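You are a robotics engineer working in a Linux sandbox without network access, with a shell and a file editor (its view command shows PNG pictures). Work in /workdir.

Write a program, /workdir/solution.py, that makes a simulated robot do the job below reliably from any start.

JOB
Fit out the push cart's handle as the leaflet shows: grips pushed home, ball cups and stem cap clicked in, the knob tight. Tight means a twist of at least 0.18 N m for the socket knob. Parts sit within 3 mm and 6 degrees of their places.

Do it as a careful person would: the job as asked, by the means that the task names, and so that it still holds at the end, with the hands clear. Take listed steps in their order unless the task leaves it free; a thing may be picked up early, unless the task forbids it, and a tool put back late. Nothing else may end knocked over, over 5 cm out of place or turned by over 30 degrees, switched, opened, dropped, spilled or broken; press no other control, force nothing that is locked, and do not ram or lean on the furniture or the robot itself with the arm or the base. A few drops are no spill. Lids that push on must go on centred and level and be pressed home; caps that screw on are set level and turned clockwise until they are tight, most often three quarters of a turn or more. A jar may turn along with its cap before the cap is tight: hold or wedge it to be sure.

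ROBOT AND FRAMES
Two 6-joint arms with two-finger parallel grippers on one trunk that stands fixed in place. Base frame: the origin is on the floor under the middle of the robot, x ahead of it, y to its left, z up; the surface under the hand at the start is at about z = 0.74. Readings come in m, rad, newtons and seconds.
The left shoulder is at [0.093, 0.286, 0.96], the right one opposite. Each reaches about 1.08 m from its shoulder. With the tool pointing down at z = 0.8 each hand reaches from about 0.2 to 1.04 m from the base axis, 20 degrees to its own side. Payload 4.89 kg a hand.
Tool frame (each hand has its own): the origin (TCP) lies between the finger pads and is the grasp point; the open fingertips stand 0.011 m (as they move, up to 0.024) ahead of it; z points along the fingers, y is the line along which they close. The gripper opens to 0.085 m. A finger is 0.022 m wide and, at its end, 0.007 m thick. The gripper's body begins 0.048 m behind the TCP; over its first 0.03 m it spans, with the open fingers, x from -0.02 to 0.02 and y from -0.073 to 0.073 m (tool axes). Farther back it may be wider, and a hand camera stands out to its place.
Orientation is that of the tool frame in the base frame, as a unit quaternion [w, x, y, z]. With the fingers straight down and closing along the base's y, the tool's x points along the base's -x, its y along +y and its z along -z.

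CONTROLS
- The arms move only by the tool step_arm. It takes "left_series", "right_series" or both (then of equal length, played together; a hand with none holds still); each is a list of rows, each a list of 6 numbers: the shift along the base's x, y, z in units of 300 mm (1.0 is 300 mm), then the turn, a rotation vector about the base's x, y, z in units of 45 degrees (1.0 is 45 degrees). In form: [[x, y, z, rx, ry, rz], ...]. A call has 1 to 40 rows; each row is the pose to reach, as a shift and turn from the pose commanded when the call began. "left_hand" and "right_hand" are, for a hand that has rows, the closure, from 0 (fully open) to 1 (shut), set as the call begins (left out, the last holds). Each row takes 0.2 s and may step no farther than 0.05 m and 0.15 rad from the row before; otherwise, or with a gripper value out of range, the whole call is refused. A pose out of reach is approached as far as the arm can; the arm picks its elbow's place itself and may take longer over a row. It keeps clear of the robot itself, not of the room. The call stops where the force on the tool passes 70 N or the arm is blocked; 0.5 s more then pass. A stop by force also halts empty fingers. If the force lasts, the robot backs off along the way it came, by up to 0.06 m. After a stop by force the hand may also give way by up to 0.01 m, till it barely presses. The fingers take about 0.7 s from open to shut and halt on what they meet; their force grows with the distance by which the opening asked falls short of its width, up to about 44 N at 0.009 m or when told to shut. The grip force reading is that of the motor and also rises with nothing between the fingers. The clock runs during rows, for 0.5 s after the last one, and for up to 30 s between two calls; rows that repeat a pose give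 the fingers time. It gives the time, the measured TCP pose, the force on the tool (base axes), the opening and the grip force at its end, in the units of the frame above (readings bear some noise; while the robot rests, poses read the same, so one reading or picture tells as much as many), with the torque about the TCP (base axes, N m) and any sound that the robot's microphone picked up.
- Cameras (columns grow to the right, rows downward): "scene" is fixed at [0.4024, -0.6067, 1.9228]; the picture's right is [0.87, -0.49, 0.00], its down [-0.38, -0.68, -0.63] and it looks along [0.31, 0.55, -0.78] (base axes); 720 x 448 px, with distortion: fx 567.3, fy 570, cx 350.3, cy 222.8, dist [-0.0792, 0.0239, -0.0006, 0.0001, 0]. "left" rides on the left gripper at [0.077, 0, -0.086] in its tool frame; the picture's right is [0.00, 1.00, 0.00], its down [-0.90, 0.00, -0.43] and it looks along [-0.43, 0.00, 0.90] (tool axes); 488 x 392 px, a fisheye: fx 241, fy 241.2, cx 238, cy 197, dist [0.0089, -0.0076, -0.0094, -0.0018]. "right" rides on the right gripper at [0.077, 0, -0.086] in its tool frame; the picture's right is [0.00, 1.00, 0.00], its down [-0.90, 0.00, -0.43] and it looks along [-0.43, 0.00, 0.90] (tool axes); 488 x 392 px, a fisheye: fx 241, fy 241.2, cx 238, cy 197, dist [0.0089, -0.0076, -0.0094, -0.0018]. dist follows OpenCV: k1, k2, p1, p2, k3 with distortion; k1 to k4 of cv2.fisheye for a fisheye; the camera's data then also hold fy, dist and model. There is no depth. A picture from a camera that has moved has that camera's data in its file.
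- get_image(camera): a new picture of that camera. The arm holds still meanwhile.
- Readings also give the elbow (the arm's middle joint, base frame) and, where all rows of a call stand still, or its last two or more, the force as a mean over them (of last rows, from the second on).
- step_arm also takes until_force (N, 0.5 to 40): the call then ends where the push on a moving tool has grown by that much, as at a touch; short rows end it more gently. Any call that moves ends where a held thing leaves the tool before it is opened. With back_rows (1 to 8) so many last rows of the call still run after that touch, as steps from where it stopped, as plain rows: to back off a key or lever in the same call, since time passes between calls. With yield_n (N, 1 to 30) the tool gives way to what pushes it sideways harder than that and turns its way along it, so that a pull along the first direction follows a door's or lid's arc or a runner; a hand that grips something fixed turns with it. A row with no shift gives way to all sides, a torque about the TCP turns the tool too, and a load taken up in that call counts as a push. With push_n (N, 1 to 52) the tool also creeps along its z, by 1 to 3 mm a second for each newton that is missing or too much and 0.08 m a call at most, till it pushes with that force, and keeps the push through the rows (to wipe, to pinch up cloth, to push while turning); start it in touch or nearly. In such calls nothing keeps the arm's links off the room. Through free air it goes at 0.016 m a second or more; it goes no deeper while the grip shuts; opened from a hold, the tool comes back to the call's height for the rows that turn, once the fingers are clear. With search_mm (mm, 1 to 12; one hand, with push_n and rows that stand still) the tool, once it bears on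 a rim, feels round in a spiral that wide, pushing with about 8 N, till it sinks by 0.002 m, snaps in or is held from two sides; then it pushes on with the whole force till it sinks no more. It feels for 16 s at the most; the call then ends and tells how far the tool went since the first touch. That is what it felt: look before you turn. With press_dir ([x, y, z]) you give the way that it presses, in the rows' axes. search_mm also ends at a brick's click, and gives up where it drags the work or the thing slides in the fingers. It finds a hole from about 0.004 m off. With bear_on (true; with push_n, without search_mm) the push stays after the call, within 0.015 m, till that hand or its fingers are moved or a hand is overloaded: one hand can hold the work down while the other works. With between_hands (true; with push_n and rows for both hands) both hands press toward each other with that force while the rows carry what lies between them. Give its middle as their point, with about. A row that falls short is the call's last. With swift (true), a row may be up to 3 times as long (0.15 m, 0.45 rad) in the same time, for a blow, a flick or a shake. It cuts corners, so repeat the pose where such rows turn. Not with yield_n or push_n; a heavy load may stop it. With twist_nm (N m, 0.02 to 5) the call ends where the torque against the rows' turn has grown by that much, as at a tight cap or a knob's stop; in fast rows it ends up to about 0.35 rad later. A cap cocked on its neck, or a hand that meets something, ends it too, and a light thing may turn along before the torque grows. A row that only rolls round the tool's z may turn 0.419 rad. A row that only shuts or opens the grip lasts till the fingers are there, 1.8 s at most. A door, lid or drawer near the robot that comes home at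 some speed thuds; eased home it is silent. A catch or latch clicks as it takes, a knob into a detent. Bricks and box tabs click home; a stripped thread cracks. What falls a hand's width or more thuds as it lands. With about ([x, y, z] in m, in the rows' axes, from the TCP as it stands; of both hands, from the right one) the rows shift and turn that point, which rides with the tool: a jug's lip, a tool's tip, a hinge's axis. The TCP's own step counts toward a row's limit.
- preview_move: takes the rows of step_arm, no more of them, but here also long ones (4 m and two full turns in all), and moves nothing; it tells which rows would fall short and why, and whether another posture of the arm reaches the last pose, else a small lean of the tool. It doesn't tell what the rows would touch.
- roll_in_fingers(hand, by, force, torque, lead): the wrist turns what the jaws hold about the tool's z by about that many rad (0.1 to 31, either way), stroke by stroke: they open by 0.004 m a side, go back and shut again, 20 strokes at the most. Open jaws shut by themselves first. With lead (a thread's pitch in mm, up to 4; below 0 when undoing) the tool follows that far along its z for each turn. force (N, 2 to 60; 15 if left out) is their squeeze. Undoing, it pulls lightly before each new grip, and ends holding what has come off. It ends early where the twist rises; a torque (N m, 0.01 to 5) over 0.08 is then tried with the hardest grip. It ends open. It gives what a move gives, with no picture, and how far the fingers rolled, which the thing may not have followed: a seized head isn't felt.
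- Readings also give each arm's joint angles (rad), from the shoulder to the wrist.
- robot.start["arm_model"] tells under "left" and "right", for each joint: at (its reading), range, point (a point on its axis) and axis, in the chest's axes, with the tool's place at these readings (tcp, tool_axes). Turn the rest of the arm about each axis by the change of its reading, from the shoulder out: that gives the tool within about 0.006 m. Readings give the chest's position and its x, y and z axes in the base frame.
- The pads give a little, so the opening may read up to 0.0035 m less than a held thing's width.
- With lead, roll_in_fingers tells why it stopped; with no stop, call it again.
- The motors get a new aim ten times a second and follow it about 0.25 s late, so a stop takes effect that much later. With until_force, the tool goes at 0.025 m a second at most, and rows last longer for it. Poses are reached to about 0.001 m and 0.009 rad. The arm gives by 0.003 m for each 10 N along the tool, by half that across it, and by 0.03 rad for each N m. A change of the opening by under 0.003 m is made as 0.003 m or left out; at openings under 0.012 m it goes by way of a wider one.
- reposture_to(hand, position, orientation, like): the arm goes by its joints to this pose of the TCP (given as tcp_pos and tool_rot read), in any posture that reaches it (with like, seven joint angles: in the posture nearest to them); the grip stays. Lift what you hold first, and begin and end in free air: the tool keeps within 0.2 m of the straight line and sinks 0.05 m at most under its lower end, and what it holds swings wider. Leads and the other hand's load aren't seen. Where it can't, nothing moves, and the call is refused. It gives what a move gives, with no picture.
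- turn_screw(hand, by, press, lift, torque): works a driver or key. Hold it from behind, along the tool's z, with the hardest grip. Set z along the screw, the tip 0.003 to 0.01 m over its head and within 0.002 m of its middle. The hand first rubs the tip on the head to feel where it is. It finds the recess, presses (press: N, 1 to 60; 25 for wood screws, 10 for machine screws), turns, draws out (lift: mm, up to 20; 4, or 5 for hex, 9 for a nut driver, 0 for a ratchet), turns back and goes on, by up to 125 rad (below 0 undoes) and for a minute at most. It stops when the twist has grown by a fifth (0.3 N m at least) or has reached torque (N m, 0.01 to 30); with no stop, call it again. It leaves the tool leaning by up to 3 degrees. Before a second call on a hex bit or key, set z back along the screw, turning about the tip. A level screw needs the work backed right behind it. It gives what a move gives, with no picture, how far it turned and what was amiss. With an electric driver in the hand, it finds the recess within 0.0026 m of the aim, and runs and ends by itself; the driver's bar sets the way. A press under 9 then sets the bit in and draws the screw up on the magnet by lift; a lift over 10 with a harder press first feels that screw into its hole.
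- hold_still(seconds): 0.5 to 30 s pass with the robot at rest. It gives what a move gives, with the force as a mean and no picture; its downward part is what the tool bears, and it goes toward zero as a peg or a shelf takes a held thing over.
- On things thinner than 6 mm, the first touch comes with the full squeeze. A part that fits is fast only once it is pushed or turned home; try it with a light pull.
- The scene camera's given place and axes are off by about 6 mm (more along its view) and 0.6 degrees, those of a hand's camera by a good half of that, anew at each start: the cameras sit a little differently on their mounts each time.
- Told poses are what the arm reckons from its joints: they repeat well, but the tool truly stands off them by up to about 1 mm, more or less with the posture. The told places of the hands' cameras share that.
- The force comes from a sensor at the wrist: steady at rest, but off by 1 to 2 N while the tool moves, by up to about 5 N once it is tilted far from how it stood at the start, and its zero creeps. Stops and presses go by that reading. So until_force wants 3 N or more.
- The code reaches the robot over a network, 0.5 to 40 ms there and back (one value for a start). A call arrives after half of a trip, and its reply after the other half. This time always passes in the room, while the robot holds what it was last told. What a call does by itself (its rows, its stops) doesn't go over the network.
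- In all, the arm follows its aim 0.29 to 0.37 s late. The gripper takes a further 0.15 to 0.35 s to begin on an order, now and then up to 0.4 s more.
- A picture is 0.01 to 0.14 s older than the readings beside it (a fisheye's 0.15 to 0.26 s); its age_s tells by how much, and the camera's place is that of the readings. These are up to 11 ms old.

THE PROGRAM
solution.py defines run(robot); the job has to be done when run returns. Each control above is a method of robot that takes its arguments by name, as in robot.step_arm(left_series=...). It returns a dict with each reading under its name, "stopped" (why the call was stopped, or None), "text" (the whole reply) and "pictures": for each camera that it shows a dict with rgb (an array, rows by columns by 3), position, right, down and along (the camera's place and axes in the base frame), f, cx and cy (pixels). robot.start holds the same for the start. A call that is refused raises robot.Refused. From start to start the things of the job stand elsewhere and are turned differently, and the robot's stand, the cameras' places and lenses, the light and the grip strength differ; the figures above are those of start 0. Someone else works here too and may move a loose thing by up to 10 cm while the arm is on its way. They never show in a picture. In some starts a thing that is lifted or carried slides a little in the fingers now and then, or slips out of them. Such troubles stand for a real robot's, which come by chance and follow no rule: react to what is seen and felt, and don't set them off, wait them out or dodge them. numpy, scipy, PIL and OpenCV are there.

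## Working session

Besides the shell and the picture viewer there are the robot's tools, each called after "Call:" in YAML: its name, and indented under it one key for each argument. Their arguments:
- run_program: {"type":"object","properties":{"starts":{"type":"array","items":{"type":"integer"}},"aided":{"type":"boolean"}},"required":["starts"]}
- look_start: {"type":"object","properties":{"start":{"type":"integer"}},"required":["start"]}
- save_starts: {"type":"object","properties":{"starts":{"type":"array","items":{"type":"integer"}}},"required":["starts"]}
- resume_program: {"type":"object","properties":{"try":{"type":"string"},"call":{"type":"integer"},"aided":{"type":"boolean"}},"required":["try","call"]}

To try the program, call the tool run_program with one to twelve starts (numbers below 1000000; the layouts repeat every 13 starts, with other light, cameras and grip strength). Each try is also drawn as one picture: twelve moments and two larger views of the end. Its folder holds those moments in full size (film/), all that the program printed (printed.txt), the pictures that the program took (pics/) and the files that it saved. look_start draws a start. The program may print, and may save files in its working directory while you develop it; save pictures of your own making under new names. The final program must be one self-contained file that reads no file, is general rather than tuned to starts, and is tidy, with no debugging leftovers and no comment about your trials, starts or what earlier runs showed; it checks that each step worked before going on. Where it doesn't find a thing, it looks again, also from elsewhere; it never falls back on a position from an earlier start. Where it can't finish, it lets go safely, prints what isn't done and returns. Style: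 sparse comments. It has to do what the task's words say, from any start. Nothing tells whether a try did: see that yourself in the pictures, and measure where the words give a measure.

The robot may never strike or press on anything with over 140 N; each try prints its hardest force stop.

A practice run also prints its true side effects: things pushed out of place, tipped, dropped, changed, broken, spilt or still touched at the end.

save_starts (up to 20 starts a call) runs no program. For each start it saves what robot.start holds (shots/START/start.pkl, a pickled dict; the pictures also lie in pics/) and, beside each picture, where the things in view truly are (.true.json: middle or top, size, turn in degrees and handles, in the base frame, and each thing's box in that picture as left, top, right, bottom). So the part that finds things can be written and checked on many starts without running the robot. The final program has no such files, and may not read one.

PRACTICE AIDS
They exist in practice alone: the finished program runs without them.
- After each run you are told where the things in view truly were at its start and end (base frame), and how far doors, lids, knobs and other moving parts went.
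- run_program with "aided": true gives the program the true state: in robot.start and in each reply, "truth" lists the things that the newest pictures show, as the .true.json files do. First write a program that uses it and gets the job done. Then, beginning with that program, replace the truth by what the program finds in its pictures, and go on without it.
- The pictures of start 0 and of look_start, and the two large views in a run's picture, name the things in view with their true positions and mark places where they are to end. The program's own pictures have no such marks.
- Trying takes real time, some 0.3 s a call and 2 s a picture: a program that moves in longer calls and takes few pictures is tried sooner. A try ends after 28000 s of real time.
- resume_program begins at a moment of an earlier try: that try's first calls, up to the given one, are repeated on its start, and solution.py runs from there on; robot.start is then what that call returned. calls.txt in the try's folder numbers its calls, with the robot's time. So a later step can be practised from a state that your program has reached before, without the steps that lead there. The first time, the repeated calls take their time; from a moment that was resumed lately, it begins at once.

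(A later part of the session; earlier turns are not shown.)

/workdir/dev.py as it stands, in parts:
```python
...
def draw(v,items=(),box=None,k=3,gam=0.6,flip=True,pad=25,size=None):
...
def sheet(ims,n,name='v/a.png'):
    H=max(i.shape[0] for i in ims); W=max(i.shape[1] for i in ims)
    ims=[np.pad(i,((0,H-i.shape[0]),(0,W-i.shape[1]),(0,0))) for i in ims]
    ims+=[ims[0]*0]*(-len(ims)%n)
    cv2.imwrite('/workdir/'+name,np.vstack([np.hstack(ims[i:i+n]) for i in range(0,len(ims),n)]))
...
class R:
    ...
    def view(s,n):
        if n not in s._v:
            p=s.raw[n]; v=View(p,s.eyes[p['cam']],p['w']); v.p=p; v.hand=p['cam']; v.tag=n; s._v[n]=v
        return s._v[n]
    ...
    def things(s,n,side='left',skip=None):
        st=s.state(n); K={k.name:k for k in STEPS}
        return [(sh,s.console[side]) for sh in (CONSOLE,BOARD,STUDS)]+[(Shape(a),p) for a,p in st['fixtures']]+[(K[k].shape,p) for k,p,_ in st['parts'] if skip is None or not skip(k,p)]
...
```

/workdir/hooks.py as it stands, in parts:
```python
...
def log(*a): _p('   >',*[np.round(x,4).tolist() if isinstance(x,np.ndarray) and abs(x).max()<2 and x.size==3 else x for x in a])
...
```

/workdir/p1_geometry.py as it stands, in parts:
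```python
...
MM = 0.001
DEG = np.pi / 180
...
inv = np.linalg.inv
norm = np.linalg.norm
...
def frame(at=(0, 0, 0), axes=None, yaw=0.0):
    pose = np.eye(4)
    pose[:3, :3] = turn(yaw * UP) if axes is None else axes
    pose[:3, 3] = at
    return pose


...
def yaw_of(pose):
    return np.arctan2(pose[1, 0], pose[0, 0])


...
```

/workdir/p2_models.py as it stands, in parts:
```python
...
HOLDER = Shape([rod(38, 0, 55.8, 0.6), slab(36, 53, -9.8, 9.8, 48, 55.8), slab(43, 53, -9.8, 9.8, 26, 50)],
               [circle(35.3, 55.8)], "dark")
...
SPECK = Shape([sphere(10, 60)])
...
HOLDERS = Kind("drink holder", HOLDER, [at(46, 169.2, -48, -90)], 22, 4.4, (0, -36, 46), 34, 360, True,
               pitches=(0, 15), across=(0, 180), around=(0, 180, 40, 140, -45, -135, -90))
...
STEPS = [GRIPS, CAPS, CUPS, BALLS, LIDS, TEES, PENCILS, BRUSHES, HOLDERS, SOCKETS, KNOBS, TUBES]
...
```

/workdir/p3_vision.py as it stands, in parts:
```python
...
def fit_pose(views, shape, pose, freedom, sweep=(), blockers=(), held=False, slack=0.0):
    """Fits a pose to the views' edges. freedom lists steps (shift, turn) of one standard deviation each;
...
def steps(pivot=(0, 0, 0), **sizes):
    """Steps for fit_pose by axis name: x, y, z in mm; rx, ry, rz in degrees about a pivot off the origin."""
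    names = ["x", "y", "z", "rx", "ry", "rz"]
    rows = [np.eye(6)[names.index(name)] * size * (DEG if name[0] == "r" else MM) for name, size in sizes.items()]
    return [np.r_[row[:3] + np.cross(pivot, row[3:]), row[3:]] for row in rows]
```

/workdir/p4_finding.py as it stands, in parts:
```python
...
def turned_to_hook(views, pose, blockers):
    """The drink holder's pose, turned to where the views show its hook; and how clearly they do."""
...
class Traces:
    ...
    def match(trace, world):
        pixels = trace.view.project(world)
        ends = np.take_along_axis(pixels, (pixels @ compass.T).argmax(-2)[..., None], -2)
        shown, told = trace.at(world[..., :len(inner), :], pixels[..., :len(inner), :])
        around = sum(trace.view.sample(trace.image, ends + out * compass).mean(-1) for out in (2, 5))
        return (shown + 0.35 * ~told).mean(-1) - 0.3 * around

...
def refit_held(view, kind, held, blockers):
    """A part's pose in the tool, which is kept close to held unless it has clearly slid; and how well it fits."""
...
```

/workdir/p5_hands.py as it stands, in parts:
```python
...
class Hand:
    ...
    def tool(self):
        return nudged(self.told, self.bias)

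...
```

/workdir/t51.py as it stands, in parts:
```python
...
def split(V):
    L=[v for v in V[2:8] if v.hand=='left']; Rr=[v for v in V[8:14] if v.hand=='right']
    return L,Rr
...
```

```bash
cd /workdir && grep -n "does not sit" runs/022_start48/log.txt | head -2; awk '/does not sit/{f=1} f' runs/022_start48/log.txt | cut -c1-150 | grep -v "rough" | head -60; echo; grep -B12 -A22 "did not arrive" runs/022_start54/log.txt | cut -c1-260 | head -70
```

```text
520:   > TROUBLE the golf tee does not sit in its place
   > TROUBLE the golf tee does not sit in its place
291 l 23 {left_hand: 0.0} t 609.0 [0.8685, 0.11, 0.9093] F [0.7, -0.5, -1.5] M [0.02, 0.09, -0.06] w 0.0852 0.0
292 l 7 {left_hand: 0.0} t 611.1 [0.8686, 0.1209, 0.92] F [-0.4, -0.5, -2.2] M [-0.02, -0.07, -0.02] w 0.0852 0.0
293 look left
294 l 18 {left_hand: 0.0} t 615.5 [0.7683, 0.0216, 0.9202] F [-0.1, -0.5, -0.7] M [0.07, -0.03, -0.01] w 0.0852 0.0
295 look left
296 l 21 {left_hand: 0.0} t 620.4 [0.8483, 0.0558, 0.9194] F [0.6, 0.5, 0.2] M [-0.06, 0.08, -0.01] w 0.0852 0.1
297 look left
298 l 18 {left_hand: 0.0} t 626.0 [0.7003, 0.4494, 0.9604] F [-0.2, -0.4, -0.7] M [0.06, -0.03, -0.01] w 0.0852 0.0
299 look left
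300 l 7 {left_hand: 0.0} t 628.2 [0.9007, 0.4496, 0.9594] F [0.2, -0.5, -0.6] M [0.05, 0.0, -0.01] w 0.0852 0.0
301 look left
302 l 9 {left_hand: 0.0} t 630.8 [0.7002, 0.2195, 0.9597] F [0.6, -0.6, 0.3] M [0.09, 0.09, -0.01] w 0.0852 0.1
303 look left
304 l 7 {left_hand: 0.0} t 632.9 [0.9006, 0.2196, 0.9594] F [0.3, 0.2, -0.2] M [-0.04, 0.04, -0.04] w 0.0852 0.1
305 look left
306 l 9  t 635.5 [0.6206, 0.4586, 1.0002] F [0.2, -0.7, -0.3] M [0.12, 0.02, -0.02] w 0.0852 0.1
307 r 11 {right_hand: 0.0} t 638.5 [0.7004, -0.0199, 0.9599] F [-0.2, -0.2, -0.9] M [0.02, -0.05, -0.01] w 0.0852 0.1
308 look right
309 r 7 {right_hand: 0.0} t 640.6 [0.9005, -0.0195, 0.96] F [-0.7, -0.8, -0.7] M [0.07, -0.15, 0.01] w 0.0852 0.1
310 look right
311 r 9 {right_hand: 0.0} t 643.2 [0.7005, -0.26, 0.9596] F [0.3, 0.3, -0.4] M [-0.06, 0.04, -0.01] w 0.0852 0.0
312 look right
313 r 7 {right_hand: 0.0} t 645.4 [0.9007, -0.2599, 0.9604] F [-1.2, -1.8, -1.2] M [0.21, -0.22, 0.06] w 0.0852 0.1
314 look right
315 r 7  t 654.2 [0.6203, -0.3798, 1.0001] F [-0.3, -0.1, -0.4] M [0.0, -0.03, -0.01] w 0.0852 0.0
316 l 17 {left_hand: 0.0} t 658.3 [0.8688, 0.1217, 0.9195] F [0.0, 0.3, -0.7] M [-0.06, 0.0, -0.04] w 0.0852 0.1
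317 look left
318 l 18 {left_hand: 0.0} t 662.7 [0.7703, 0.0215, 0.9199] F [1.0, 0.1, -1.0] M [-0.01, 0.09, -0.05] w 0.0852 0.1
319 look left
320 l 21 {left_hand: 0.0} t 667.7 [0.8489, 0.0564, 0.9198] F [0.3, -0.6, -0.3] M [0.08, 0.02, -0.02] w 0.0852 0.1
321 look left
322 l 18 {left_hand: 0.0} t 673.4 [0.7002, 0.45, 0.9596] F [-0.1, -0.8, 0.0] M [0.12, -0.03, -0.01] w 0.0852 0.0
323 look left
324 l 7 {left_hand: 0.0} t 675.6 [0.9013, 0.4489, 0.96] F [0.7, 0.1, -0.6] M [-0.01, 0.08, -0.04] w 0.0852 0.1
325 look left
326 l 9 {left_hand: 0.0} t 678.1 [0.7002, 0.2198, 0.9599] F [0.7, -0.3, -1.0] M [0.05, 0.1, -0.02] w 0.0852 0.1
327 look left
328 l 7 {left_hand: 0.0} t 680.3 [0.9004, 0.2197, 0.9598] F [1.0, 0.6, -0.8] M [-0.08, 0.1, -0.06] w 0.0852 0.1
329 look left
330 l 9  t 682.9 [0.6205, 0.4593, 1.0004] F [0.6, -0.5, 0.0] M [0.09, 0.09, -0.02] w 0.0852 0.1
331 r 11 {right_hand: 0.0} t 685.8 [0.7002, -0.0198, 0.9604] F [-0.6, 0.2, -0.5] M [-0.04, -0.1, 0.01] w 0.0852 0.1
332 look right
333 r 7 {right_hand: 0.0} t 688.0 [0.9003, -0.0202, 0.9601] F [-0.6, -1.0, -0.6] M [0.12, -0.12, 0.03] w 0.0852 0.0
334 look right
335 r 9 {right_hand: 0.0} t 690.6 [0.7003, -0.2595, 0.9602] F [-0.2, 0.4, -0.6] M [-0.06, -0.03, -0.02] w 0.0852 0.0
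336 look right
337 r 7 {right_hand: 0.0} t 692.8 [0.9011, -0.2598, 0.96] F [-0.3, -0.8, -0.4] M [0.08, -0.07, 0.03] w 0.0852 0.1
338 look right
   > GAVE UP no golf tee was found
339 l 1  t 700.3 [0.6207, 0.4592, 0.9992] F [0.3, -1.3, -0.1] M [0.19, 0.03, -0.02] w 0.0848 0.0
340 r 7  t 702.5 [0.62, -0.3802, 1.0003] F [-0.2, -0.1, -1.2] M [0.0, -0.01, 0.0] w 0.0852 0.0
END 340

   > ===== drink holder left 15.0 0.64 [0, 0]
   > FAKE drink holder [-1.9, 0.0, 5.8] 0.0
304 r 17  t 600.4 [0.6194, -0.3804, 1.0005] F [-0.6, 0.1, 0.0] M [-0.01, -0.07, 0.0] w 0.024 0.0
305 l 11 {left_hand: 0.76} t 603.3 [0.8131, 0.3433, 0.834] F [0.7, 0.1, 0.3] M [-0.04, 0.09, 0.02] w 0.0208 0.0
306 look left
   > sighted drink holder [ -0.23   0.28   0.11  -0.    -0.   -48.27] 0.94
307 l 1  t 604.6 [0.8127, 0.3458, 0.8279] F [0.7, -0.6, 0.6] M [0.06, 0.09, 0.02] w 0.0208 0.1
308 l 3 {until_force: 6} t 606.2 [0.8122, 0.3448, 0.8046] F [0.5, -0.2, 0.5] M [0.01, 0.06, 0.02] w 0.0208 0.1
309 l 1 {left_hand: 1.0} t 607.8 [0.8122, 0.3448, 0.8045] F [0.8, -0.2, 0.7] M [0.02, 0.09, 0.02] w 0.0044 40.8
   > grasp miss [ 0.03  0.47  0.26 -5.15 -2.49 -4.14] 0.0044
310 l 2  t 608.9 [0.8121, 0.3448, 0.8168] F [0.5, -0.4, -1.3] M [0.04, 0.08, 0.0] w 0.0044 40.7
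311 l 15  t 612.7 [0.8285, 0.2364, 0.8508] F [-6.5, 4.7, 29.9] M [-0.19, 0.02, -0.02] w 0.0044 40.6
   > TROUBLE the left arm did not arrive: it fell short
312 l 1  t 613.6 [0.8277, 0.2342, 0.8534] F [1.4, 0.1, -1.2] M [-0.04, 0.22, 0.01] w 0.0044 39.9
   > TROUBLE the left arm did not arrive: it fell short
313 l 1  t 614.5 [0.8279, 0.2347, 0.8734] F [0.8, 0.0, -1.1] M [-0.01, 0.12, 0.01] w 0.0044 40.9
314 l 15  t 618.3 [0.7696, 0.3568, 0.8347] F [1.1, -0.2, -0.8] M [0.02, 0.15, 0.01] w 0.0044 40.5
315 look left
   > held [ -5.94   0.19   4.21  -3.32 -98.37  -0.85] 0.82
   > TRUE slide [-2.  0.  4.] tilt 6 pitch 0
316 l 1  t 619.8 [0.7703, 0.3564, 0.8279] F [1.0, 0.2, -0.7] M [-0.05, 0.14, 0.04] w 0.0044 40.5
317 l 7 {until_force: 4} t 621.8 [0.7699, 0.3568, 0.8036] F [1.3, 0.4, 1.2] M [-0.1, 0.11, 0.03] w 0.0044 40.9
   | stopped in row 7 (left hand): touch
318 l 1 {left_hand: 0.88} t 622.9 [0.7699, 0.3569, 0.8035] F [0.7, 0.5, 0.3] M [-0.06, 0.08, 0.03] w 0.01 0.0
319 l 6  t 624.8 [0.7698, 0.357, 0.8488] F [1.0, 0.4, -0.9] M [-0.05, 0.15, 0.04] w 0.01 0.0
   > ===== drink holder left 15.0 0.65 [0, 0]
320 l 5 {left_hand: 0.76} t 626.6 [0.7698, 0.3571, 0.8315] F [1.0, -0.2, 0.5] M [0.0, 0.13, 0.01] w 0.02 0.0
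321 look left
   > sighted drink holder [ 0.08  0.09  0.1  -0.    0.    5.05] 0.98
322 l 1  t 628.0 [0.7695, 0.3574, 0.8257] F [0.5, 0.1, -0.2] M [-0.01, 0.06, 0.0] w 0.02 0.1
323 l 3 {until_force: 6} t 629.8 [0.7702, 0.3569, 0.7988] F [0.9, -0.2, -0.2] M [0.03, 0.11, 0.01] w 0.02 0.0
324 l 1 {left_hand: 1.0} t 631.3 [0.7702, 0.3569, 0.7987] F [0.8, -0.2, 0.0] M [0.01, 0.08, 0.0] w 0.0044 40.9
   > grasp miss [-0.4   0.2  -0.06  2.54 -1.98 -0.14] 0.0044
325 l 2  t 632.4 [0.7699, 0.3568, 0.8103] F [0.2, -0.2, -1.6] M [0.01, 0.04, 0.0] w 0.0044 40.7
326 l 18  t 636.9 [0.8293, 0.2349, 0.8473] F [-5.6, 1.8, 23.2] M [-0.3, -0.06, -0.05] w 0.0044 40.6
327 look left
   > held [-2.68  0.15 -0.1   1.16 -8.31 -0.85] 0.85
```

```bash
cd /workdir && cat > t70.py <<'E'
# unguarded moves that end with a force
import re,glob,sys,numpy as np
for d in sorted(sum([glob.glob(f'/workdir/runs/{r}_start*') for r in sys.argv[1:]],[])):
    kind=None; out=[]; prev=0
    for l in open(d+'/log.txt'):
        if '=====' in l: kind=l.split('=====')[1].split()[:2]; kind=kind[1] if kind[1] not in('left','right') else kind[0]
        m=re.match(r'^(\d+) ([lr]) (\d+) (.*?) ?t [\d.]+ (\[.*?\]) F (\[.*?\])',l)
        if not m: continue
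        F=np.linalg.norm(eval(m[6]))
        if 'until' not in m[4] and 'push_n' not in m[4] and 'twist' not in m[4] and F>7 and F>prev+4 and kind!='knob' and not('hand: 1.0' in m[4] and m[3]=='1'): out.append(f"{m[1]}:{kind}:{m[3]}r:{F:.0f}")
        prev=F
    print(d[14:].replace('start',''),' '.join(out))
E
python3 t70.py 021 022
```

```text
021_35 231:tee:3r:13 232:tee:1r:20
021_36 
021_37 
021_38 
021_39 
021_40 
021_41 
021_42 
021_43 
021_44 
021_45 283:holder:26r:22
021_46 
022_47 
022_48 
022_49 
022_50 
022_51 
022_52 
022_53 277:pencil:1r:11
022_54 311:holder:15r:31 326:holder:18r:24
022_55 
022_56 
022_57 
022_58 
```

```bash
cd /workdir && cat > t71.py <<'E'
exec(open('dev.py').read())
r=R('022_48'); P=frame([1.017,0.031,0.743])
ims=[]
for n in (293,295,297,305,310,314):
    v=r.view(n); ims.append(draw(v,[(SPECK,P)],k=1.3))
sheet(ims,3)
E
python3 t71.py
```

```text
(no output)
```

View /workdir/v/a.png

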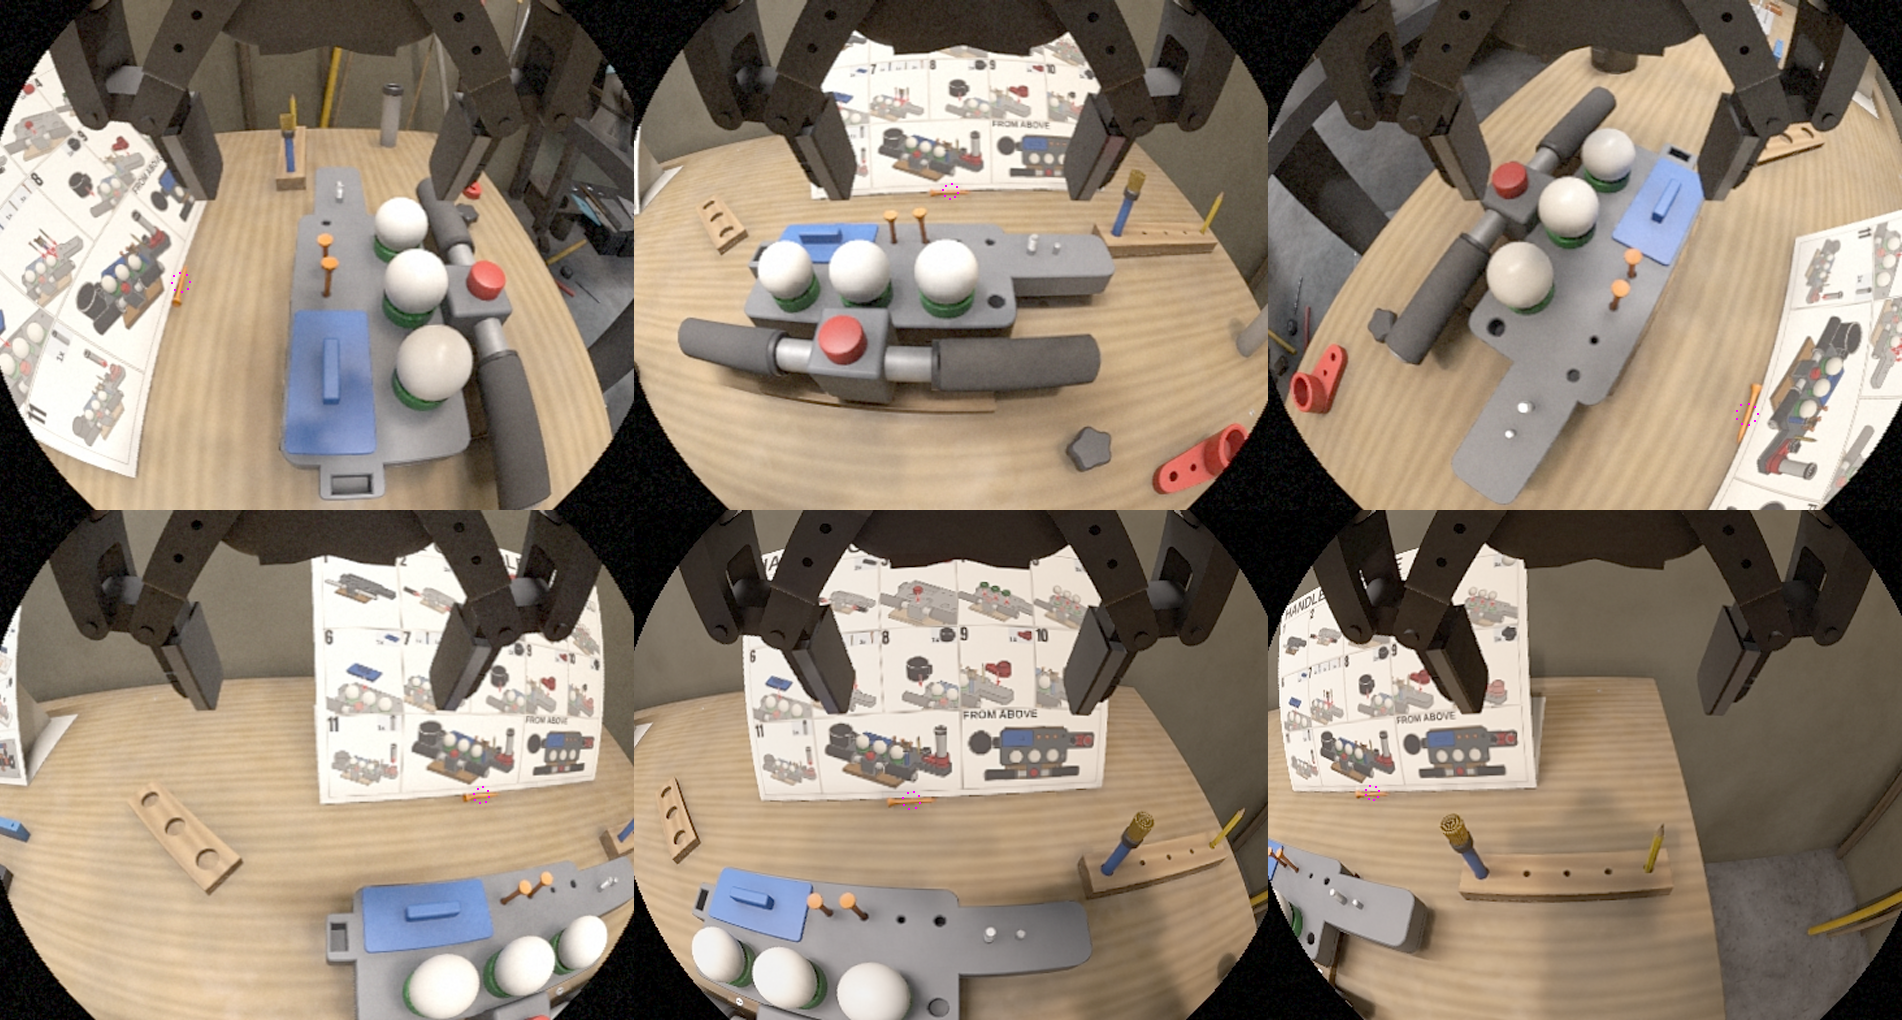

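```bash
cd /workdir && cat p3_vision.py | sed -n '95,289p'
```

```text
    def visible(self, points, blockers):
        pixels = self.project(points)
        seen = self.framed(pixels) & (self.sample(self.open_sight(), pixels, 0) > 0)
        for shape, pose in blockers:
            seen &= ~shape.pierced(pose, self.camera()[:3, 3], points)
        return seen

    def filling(self, shape, pose, blockers=()):
        """The share of a thing that should be in sight, and how much of that has its colour."""
        points = carry(pose, shape.core)
        seen = self.visible(points, blockers)
        like = self.sample(self.likeness(shape.colour), self.project(points))
        return seen.mean(), like[seen].sum() / max(seen.sum(), 1)

    def learn_cast(self):
        seen = (self.open_sight() > 0) & (self.light > np.percentile(self.light, 50))
        tint = self.tint[seen]
        tint = tint[(tint[:, 0] - tint[:, 1] > 0.28) & (tint[:, 0] > 0)]
        self.eye.cast = np.median(tint, 0) - WOOD_TINT

    def likeness(self, colour):
        """How much each pixel has a part's colour, from 0 to 1."""
        if colour not in self._maps:
            red, blue = np.moveaxis(self.tint - self.eye.cast, -1, 0)
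            neutral = ramp(red - blue, 0.33, 0.15) * ramp(red - blue, -0.4, -0.25) * ramp(abs(red + blue), 0.5, 0.3)
            wood = ramp(abs(red - blue - 0.45), 0.22, 0.15) * ramp(abs(red + blue + 0.11), 0.25, 0.15) \
                * ramp(self.light, 2.8, 3.3)
            brighter = self.light - np.median(self.light[wood > 0.5]) if (wood > 0.5).any() else 0
            if colour == "wood":
                found = wood
            elif colour == "grey":
                found = neutral
            elif colour == "dark":
                found = np.maximum(neutral * ramp(brighter, 0.6, 0.35),
                                   ramp(brighter, -0.9, -1.5) * ramp(np.hypot(red, blue), 0.6, 0.4))
            elif colour == "white":
                found = ramp(red - blue, 0.40, 0.25) * ramp(abs(red + blue), 0.5, 0.3) * ramp(brighter, -0.1, 0.3)
            elif colour == "red":
                found = ramp(red, 0.22, 0.45) * ramp(red + 1.3 * blue, -0.05, 0.15)
            elif colour == "green":
                found = ramp(-red, 0.0, 0.22) * ramp(-blue, 0.03, 0.2)
            elif colour == "blue":
                found = ramp(blue - red, 0.1, 0.38)
            elif colour == "orange":
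                found = ramp(red - blue, 0.8, 1.1) * ramp(red + 0.35 * blue, 0.0, 0.12) * ramp(red + 1.1 * blue, 0.0, -0.15)
            else:
                found = ramp(-blue, 0.45, 0.8) * ramp(red + 0.3 * blue, 0.2, 0.08) * ramp(red, -0.1, 0.05)
            self._maps[colour] = found.astype(np.float32)
        return self._maps[colour]

    def bench_map(self, image, z, cell, low, high):
        """The image as seen from straight above, laid on the level plane z; rows run along x."""
        x, y = np.meshgrid(np.arange(low[0], high[0], cell), np.arange(low[1], high[1], cell), indexing="ij")
        pixels = self.project(np.dstack([x, y, np.full_like(x, z)])).astype(np.float32)
        return cv2.remap(image, pixels[..., 0], pixels[..., 1], cv2.INTER_LINEAR)


class Outline:
    """Points on the edges that a posed shape should show in a view, and the edge strength across each."""

    STEP = 0.25

    def __init__(self, view, shape, pose, blockers=(), spacing=2.5):
        self.view, self.shape = view, shape
        eye = view.camera()[:3, 3]
        world = carry(pose, shape.points)
        loops = [(contour(world, piece, eye), k) for k, piece in enumerate(shape.pieces)]
        for rim in shape.rims:
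            spokes = world[rim] - world[rim].mean(0)
            facing = unit(np.cross(spokes, np.roll(spokes, -1, 0)).sum(0))
            if facing @ unit(eye - world[rim].mean(0)) > 0.15:
                loops.append((rim, -1))
        pixels = view.project(world)
        columns = [self._walk(loop, pixels, spacing, owner) for loop, owner in loops]
        first, second, share, sense, owner = np.hstack([np.zeros((5, 0))] + columns)
        self.first, self.second, self.share = first.astype(int), second.astype(int), share[:, None]
        self.total = len(share)
        points = self.points(world)
        self.pixels = view.project(points)
        along = unit(view.project(points + 1e-3 * (world[self.second] - world[self.first])) - self.pixels)
        self.normals = sense[:, None] * np.c_[along[:, 1], -along[:, 0]]
        self.outer = owner >= 0
        short = 1 - 2 * MM / norm(points - eye, axis=1)
        keep = ~shape.pierced(pose, eye, points, np.where(self.outer, np.inf, short), owner)
        self.total = keep.sum()
        keep &= view.framed(self.pixels)
        for other, place in list(blockers) + [(view.fingers, view.tool)]:
            keep &= ~other.pierced(place, eye, points, short)
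        for name in ("first", "second", "share", "pixels", "normals", "outer"):
            setattr(self, name, getattr(self, name)[keep])

    @staticmethod
    def _walk(loop, pixels, spacing, owner):
        after = np.roll(loop, -1)
        a, b = pixels[loop], pixels[after]
        marks = np.r_[0, np.cumsum(norm(b - a, axis=1) + 1e-9)]
        count = int(np.clip(marks[-1] / spacing, 8, 200))
        place = np.interp((np.arange(count) + 0.5) / count * marks[-1], marks, np.arange(len(marks)))
        edge = place.astype(int)
        sense = np.sign((a[:, 0] * b[:, 1] - a[:, 1] * b[:, 0]).sum())
        return np.array([loop[edge], after[edge], place - edge, np.full(count, sense), np.full(count, owner)])

    def points(self, world):
        return world[self.first] * (1 - self.share) + world[self.second] * self.share

    def offsets(self, world, camera=None):
        return ((self.view.project(self.points(world), camera) - self.pixels) * self.normals).sum(1)

    def scan(self, reach):
        self.span = np.arange(-reach - 3, reach + 3.01, self.STEP)
        line = self.pixels[:, None] + self.span[None, :, None] * self.normals[:, None]
        side = 0.7 * self.normals[:, None, ::-1] * [1, -1]
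        profile = np.dstack([sum(self.view.sample(self.view.rgb[..., c], line + k * side) for k in (-1, 0, 1)) / 3
                             for c in range(3)])
        self.slope = norm(gaussian_filter1d(profile, 2.6, axis=1, order=1), axis=2) / self.STEP
        contrast = self.slope / (gaussian_filter1d(profile.mean(2), 6, axis=1) + 25)
        self.strength = contrast / (contrast + 0.12)
        self.merit = self.strength - 0.7 * gaussian_filter1d(self.strength, 8, axis=1)
        if self.shape.colour:
            like = self.view.sample(self.view.likeness(self.shape.colour), line)
            fall = -gaussian_filter1d(like, 5, axis=1, order=1) / self.STEP
            self.merit = self.merit + self.outer[:, None] * np.clip(fall, -0.1, 0.3)
        return self

    def merit_at(self, offsets):
        column = np.clip(np.round((offsets - self.span[0]) / self.STEP).astype(int), 0, len(self.span) - 1)
        return self.merit[np.arange(len(self.pixels)), column].sum(-1)

    def snap(self, around, window):
        """The nearest clear edge to each point: its offset, and a weight that is 0 where there is none."""
        slope, rows = self.slope, np.arange(len(self.pixels))
        peak = np.zeros(slope.shape, bool)
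        peak[:, 1:-1] = (slope[:, 1:-1] >= slope[:, :-2]) & (slope[:, 1:-1] > slope[:, 2:])
        away = (self.span - around[:, None]) / window
        worth = peak * self.strength * np.exp(-away ** 2) * (abs(away) < 1) * (self.strength > 0.2)
        best = np.clip(worth.argmax(1), 1, slope.shape[1] - 2)
        left, top, right = slope[rows, best - 1], slope[rows, best], slope[rows, best + 1]
        fine = np.clip((left - right) / (2 * (left - 2 * top + right) - 1e-9), -1, 1)
        return self.span[best] + fine * self.STEP, (worth[rows, best] > 0) * self.strength[rows, best]


def fit_pose(views, shape, pose, freedom, sweep=(), blockers=(), held=False, slack=0.0):
    """Fits a pose to the views' edges. freedom lists steps (shift, turn) of one standard deviation each;
    sweep gives, for the first few, how many of them to search to either side. A held thing's pose and
    steps are in the tool's frame. slack is how many pixels the views may be off from one another.
    Returns the pose and the share of the visible outline that was found."""
    freedom = np.array(freedom, float)
    amount, drift = np.zeros(len(freedom)), np.zeros(2 * len(views))

    def placed(view, x):
        moved = nudged(pose, x @ freedom)
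        return view.tool @ moved if held else moved

    def offsets(lines, x):
        return [line.offsets(carry(placed(line.view, x), shape.points)) for line in lines]

    support = 0.0
    for width, window in ((np.array(sweep, float), 2.0), (np.array(sweep, float) / 5, 1.5), (np.zeros(0), 1.2)):
        lines = [Outline(view, shape, placed(view, amount), blockers) for view in views]
        lines = [line for line in lines if len(line.pixels) > 5]
        if sum(len(line.pixels) for line in lines) < 0.2 * sum(line.total for line in lines) or not lines:
            return pose, 0.0
        rates = [np.array(column).T * 10 for column in
                 zip(*[offsets(lines, amount + 0.1 * step) for step in np.eye(len(freedom))])]
        extent = np.array([max(np.percentile(abs(rate[:, k]), 90) for rate in rates) for k in range(len(width))]) * width
        for line in lines:
            line.scan(min(np.ceil(norm(extent)), 40) + 2)
        jump = np.zeros(len(freedom))
        if len(width):
            most = int(12000 ** (1 / len(width)) / 2)
            grid = np.array(list(itertools.product(*[np.linspace(-w, w, 2 * int(np.clip(e / 0.7, 1, most)) + 1)
                                                     for w, e in zip(width, extent)])))
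            merit = sum(line.merit_at(grid @ rate[:, :len(width)].T) for line, rate in zip(lines, rates))
            jump[:len(width)] = grid[merit.argmax()]
        drifts = [slack * np.kron([view is line.view for view in views], line.normals) for line in lines]
        marks = [line.snap(rate @ jump + off @ drift, window) for line, rate, off in zip(lines, rates, drifts)]
        target, weight = (np.concatenate(column) for column in zip(*marks))
        # The last unknown: blur makes a whole outline look a little too wide or too narrow.
        rate = np.c_[np.vstack(rates), np.vstack(drifts), 0.3 * np.concatenate([line.outer for line in lines])]
        jump = np.r_[jump, drift, 0]
        loose = np.r_[1 / np.maximum(np.array(sweep, float), 1), np.ones(len(jump) - len(sweep))]
        for _ in range(6):
            trust = weight / (1 + ((rate @ jump - target) / 0.6) ** 2)
            jump = np.linalg.solve(rate.T @ (trust[:, None] * rate) + np.diag(loose ** 2),
                                   rate.T @ (trust * target) - loose ** 2 * np.r_[amount, 0 * drift, 0])
        amount, drift = amount + jump[:len(amount)], jump[len(amount):-1]
        support = np.mean((weight > 0) & (abs(rate @ jump - target) < 0.8))
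    return nudged(pose, amount @ freedom), support


def steps(pivot=(0, 0, 0), **sizes):
    """Steps for fit_pose by axis name: x, y, z in mm; rx, ry, rz in degrees about a pivot off the origin."""
    names = ["x", "y", "z", "rx", "ry", "rz"]
    rows = [np.eye(6)[names.index(name)] * size * (DEG if name[0] == "r" else MM) for name, size in sizes.items()]
    return [np.r_[row[:3] + np.cross(pivot, row[3:]), row[3:]] for row in rows]
```

```bash
cd /workdir && cat > t72.py <<'E'
exec(open('dev.py').read())
K={k.name:k for k in STEPS}; ims=[]
for a in ('022_50','022_52','022_53','022_51','021_45','022_47'):
    r=R(a); prior=None
    for n in r.notes:
        if n['kind']!='drink holder': continue
        if n['what']=='aim' and n['tool'][0,3]>.8 and abs(n['tool'][1,3]-.25)<.05:
            v=r.view(n['n']); th=r.things(n['n'],n['side'],lambda q,p:q=='drink holder')
            held,s=refit_held(v,HOLDERS,n['held'],th)
            res=[]
            for yaw in range(-15,16,3):
                st=held@frame(yaw=yaw*DEG)
                p,q=fit_pose([v],HOLDER,st,steps(st[:3,:3]@np.array(HOLDERS.hold)*MM,y=.5,x=.25,z=.12,ry=.1,rx=.2,rz=.3),(3,),th,held=True); res.append(round(q,2))
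            T,m=turned_to_hook([v],v.tool@held,th)
            print(a,n['n'],round(s,2),res,round(yaw_of(inv(v.tool@held)@T)/DEG),round(m,2)); ims.append(draw(v,[(HOLDER,v.tool@held)],k=1.4)); break
sheet(ims,3)
E
python3 t72.py
```

```text
022_50 403 0.88 [np.float64(0.87), np.float64(0.87), np.float64(0.88), np.float64(0.87), np.float64(0.89), np.float64(0.89), np.float64(0.89), np.float64(0.87), np.float64(0.85), np.float64(0.83), np.float64(0.88)] -4 0.11
022_52 294 0.87 [np.float64(0.83), np.float64(0.85), np.float64(0.86), np.float64(0.83), np.float64(0.85), np.float64(0.86), np.float64(0.83), np.float64(0.86), np.float64(0.84), np.float64(0.8), np.float64(0.84)] 168 0.17
022_53 312 0.86 [np.float64(0.88), np.float64(0.88), np.float64(0.86), np.float64(0.9), np.float64(0.89), np.float64(0.86), np.float64(0.88), np.float64(0.88), np.float64(0.81), np.float64(0.9), np.float64(0.83)] -116 0.11
022_51 310 0.89 [np.float64(0.89), np.float64(0.9), np.float64(0.9), np.float64(0.89), np.float64(0.88), np.float64(0.91), np.float64(0.89), np.float64(0.88), np.float64(0.91), np.float64(0.91), np.float64(0.9)] -132 0.1
021_45 284 0.85 [np.float64(0.83), np.float64(0.84), np.float64(0.85), np.float64(0.86), np.float64(0.85), np.float64(0.86), np.float64(0.83), np.float64(0.82), np.float64(0.83), np.float64(0.84), np.float64(0.85)] -84 0.18
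022_47 315 0.77 [np.float64(0.72), np.float64(0.71), np.float64(0.71), np.float64(0.74), np.float64(0.77), np.float64(0.77), np.float64(0.76), np.float64(0.72), np.float64(0.68), np.float64(0.7), np.float64(0.7)] 0 0.3
```

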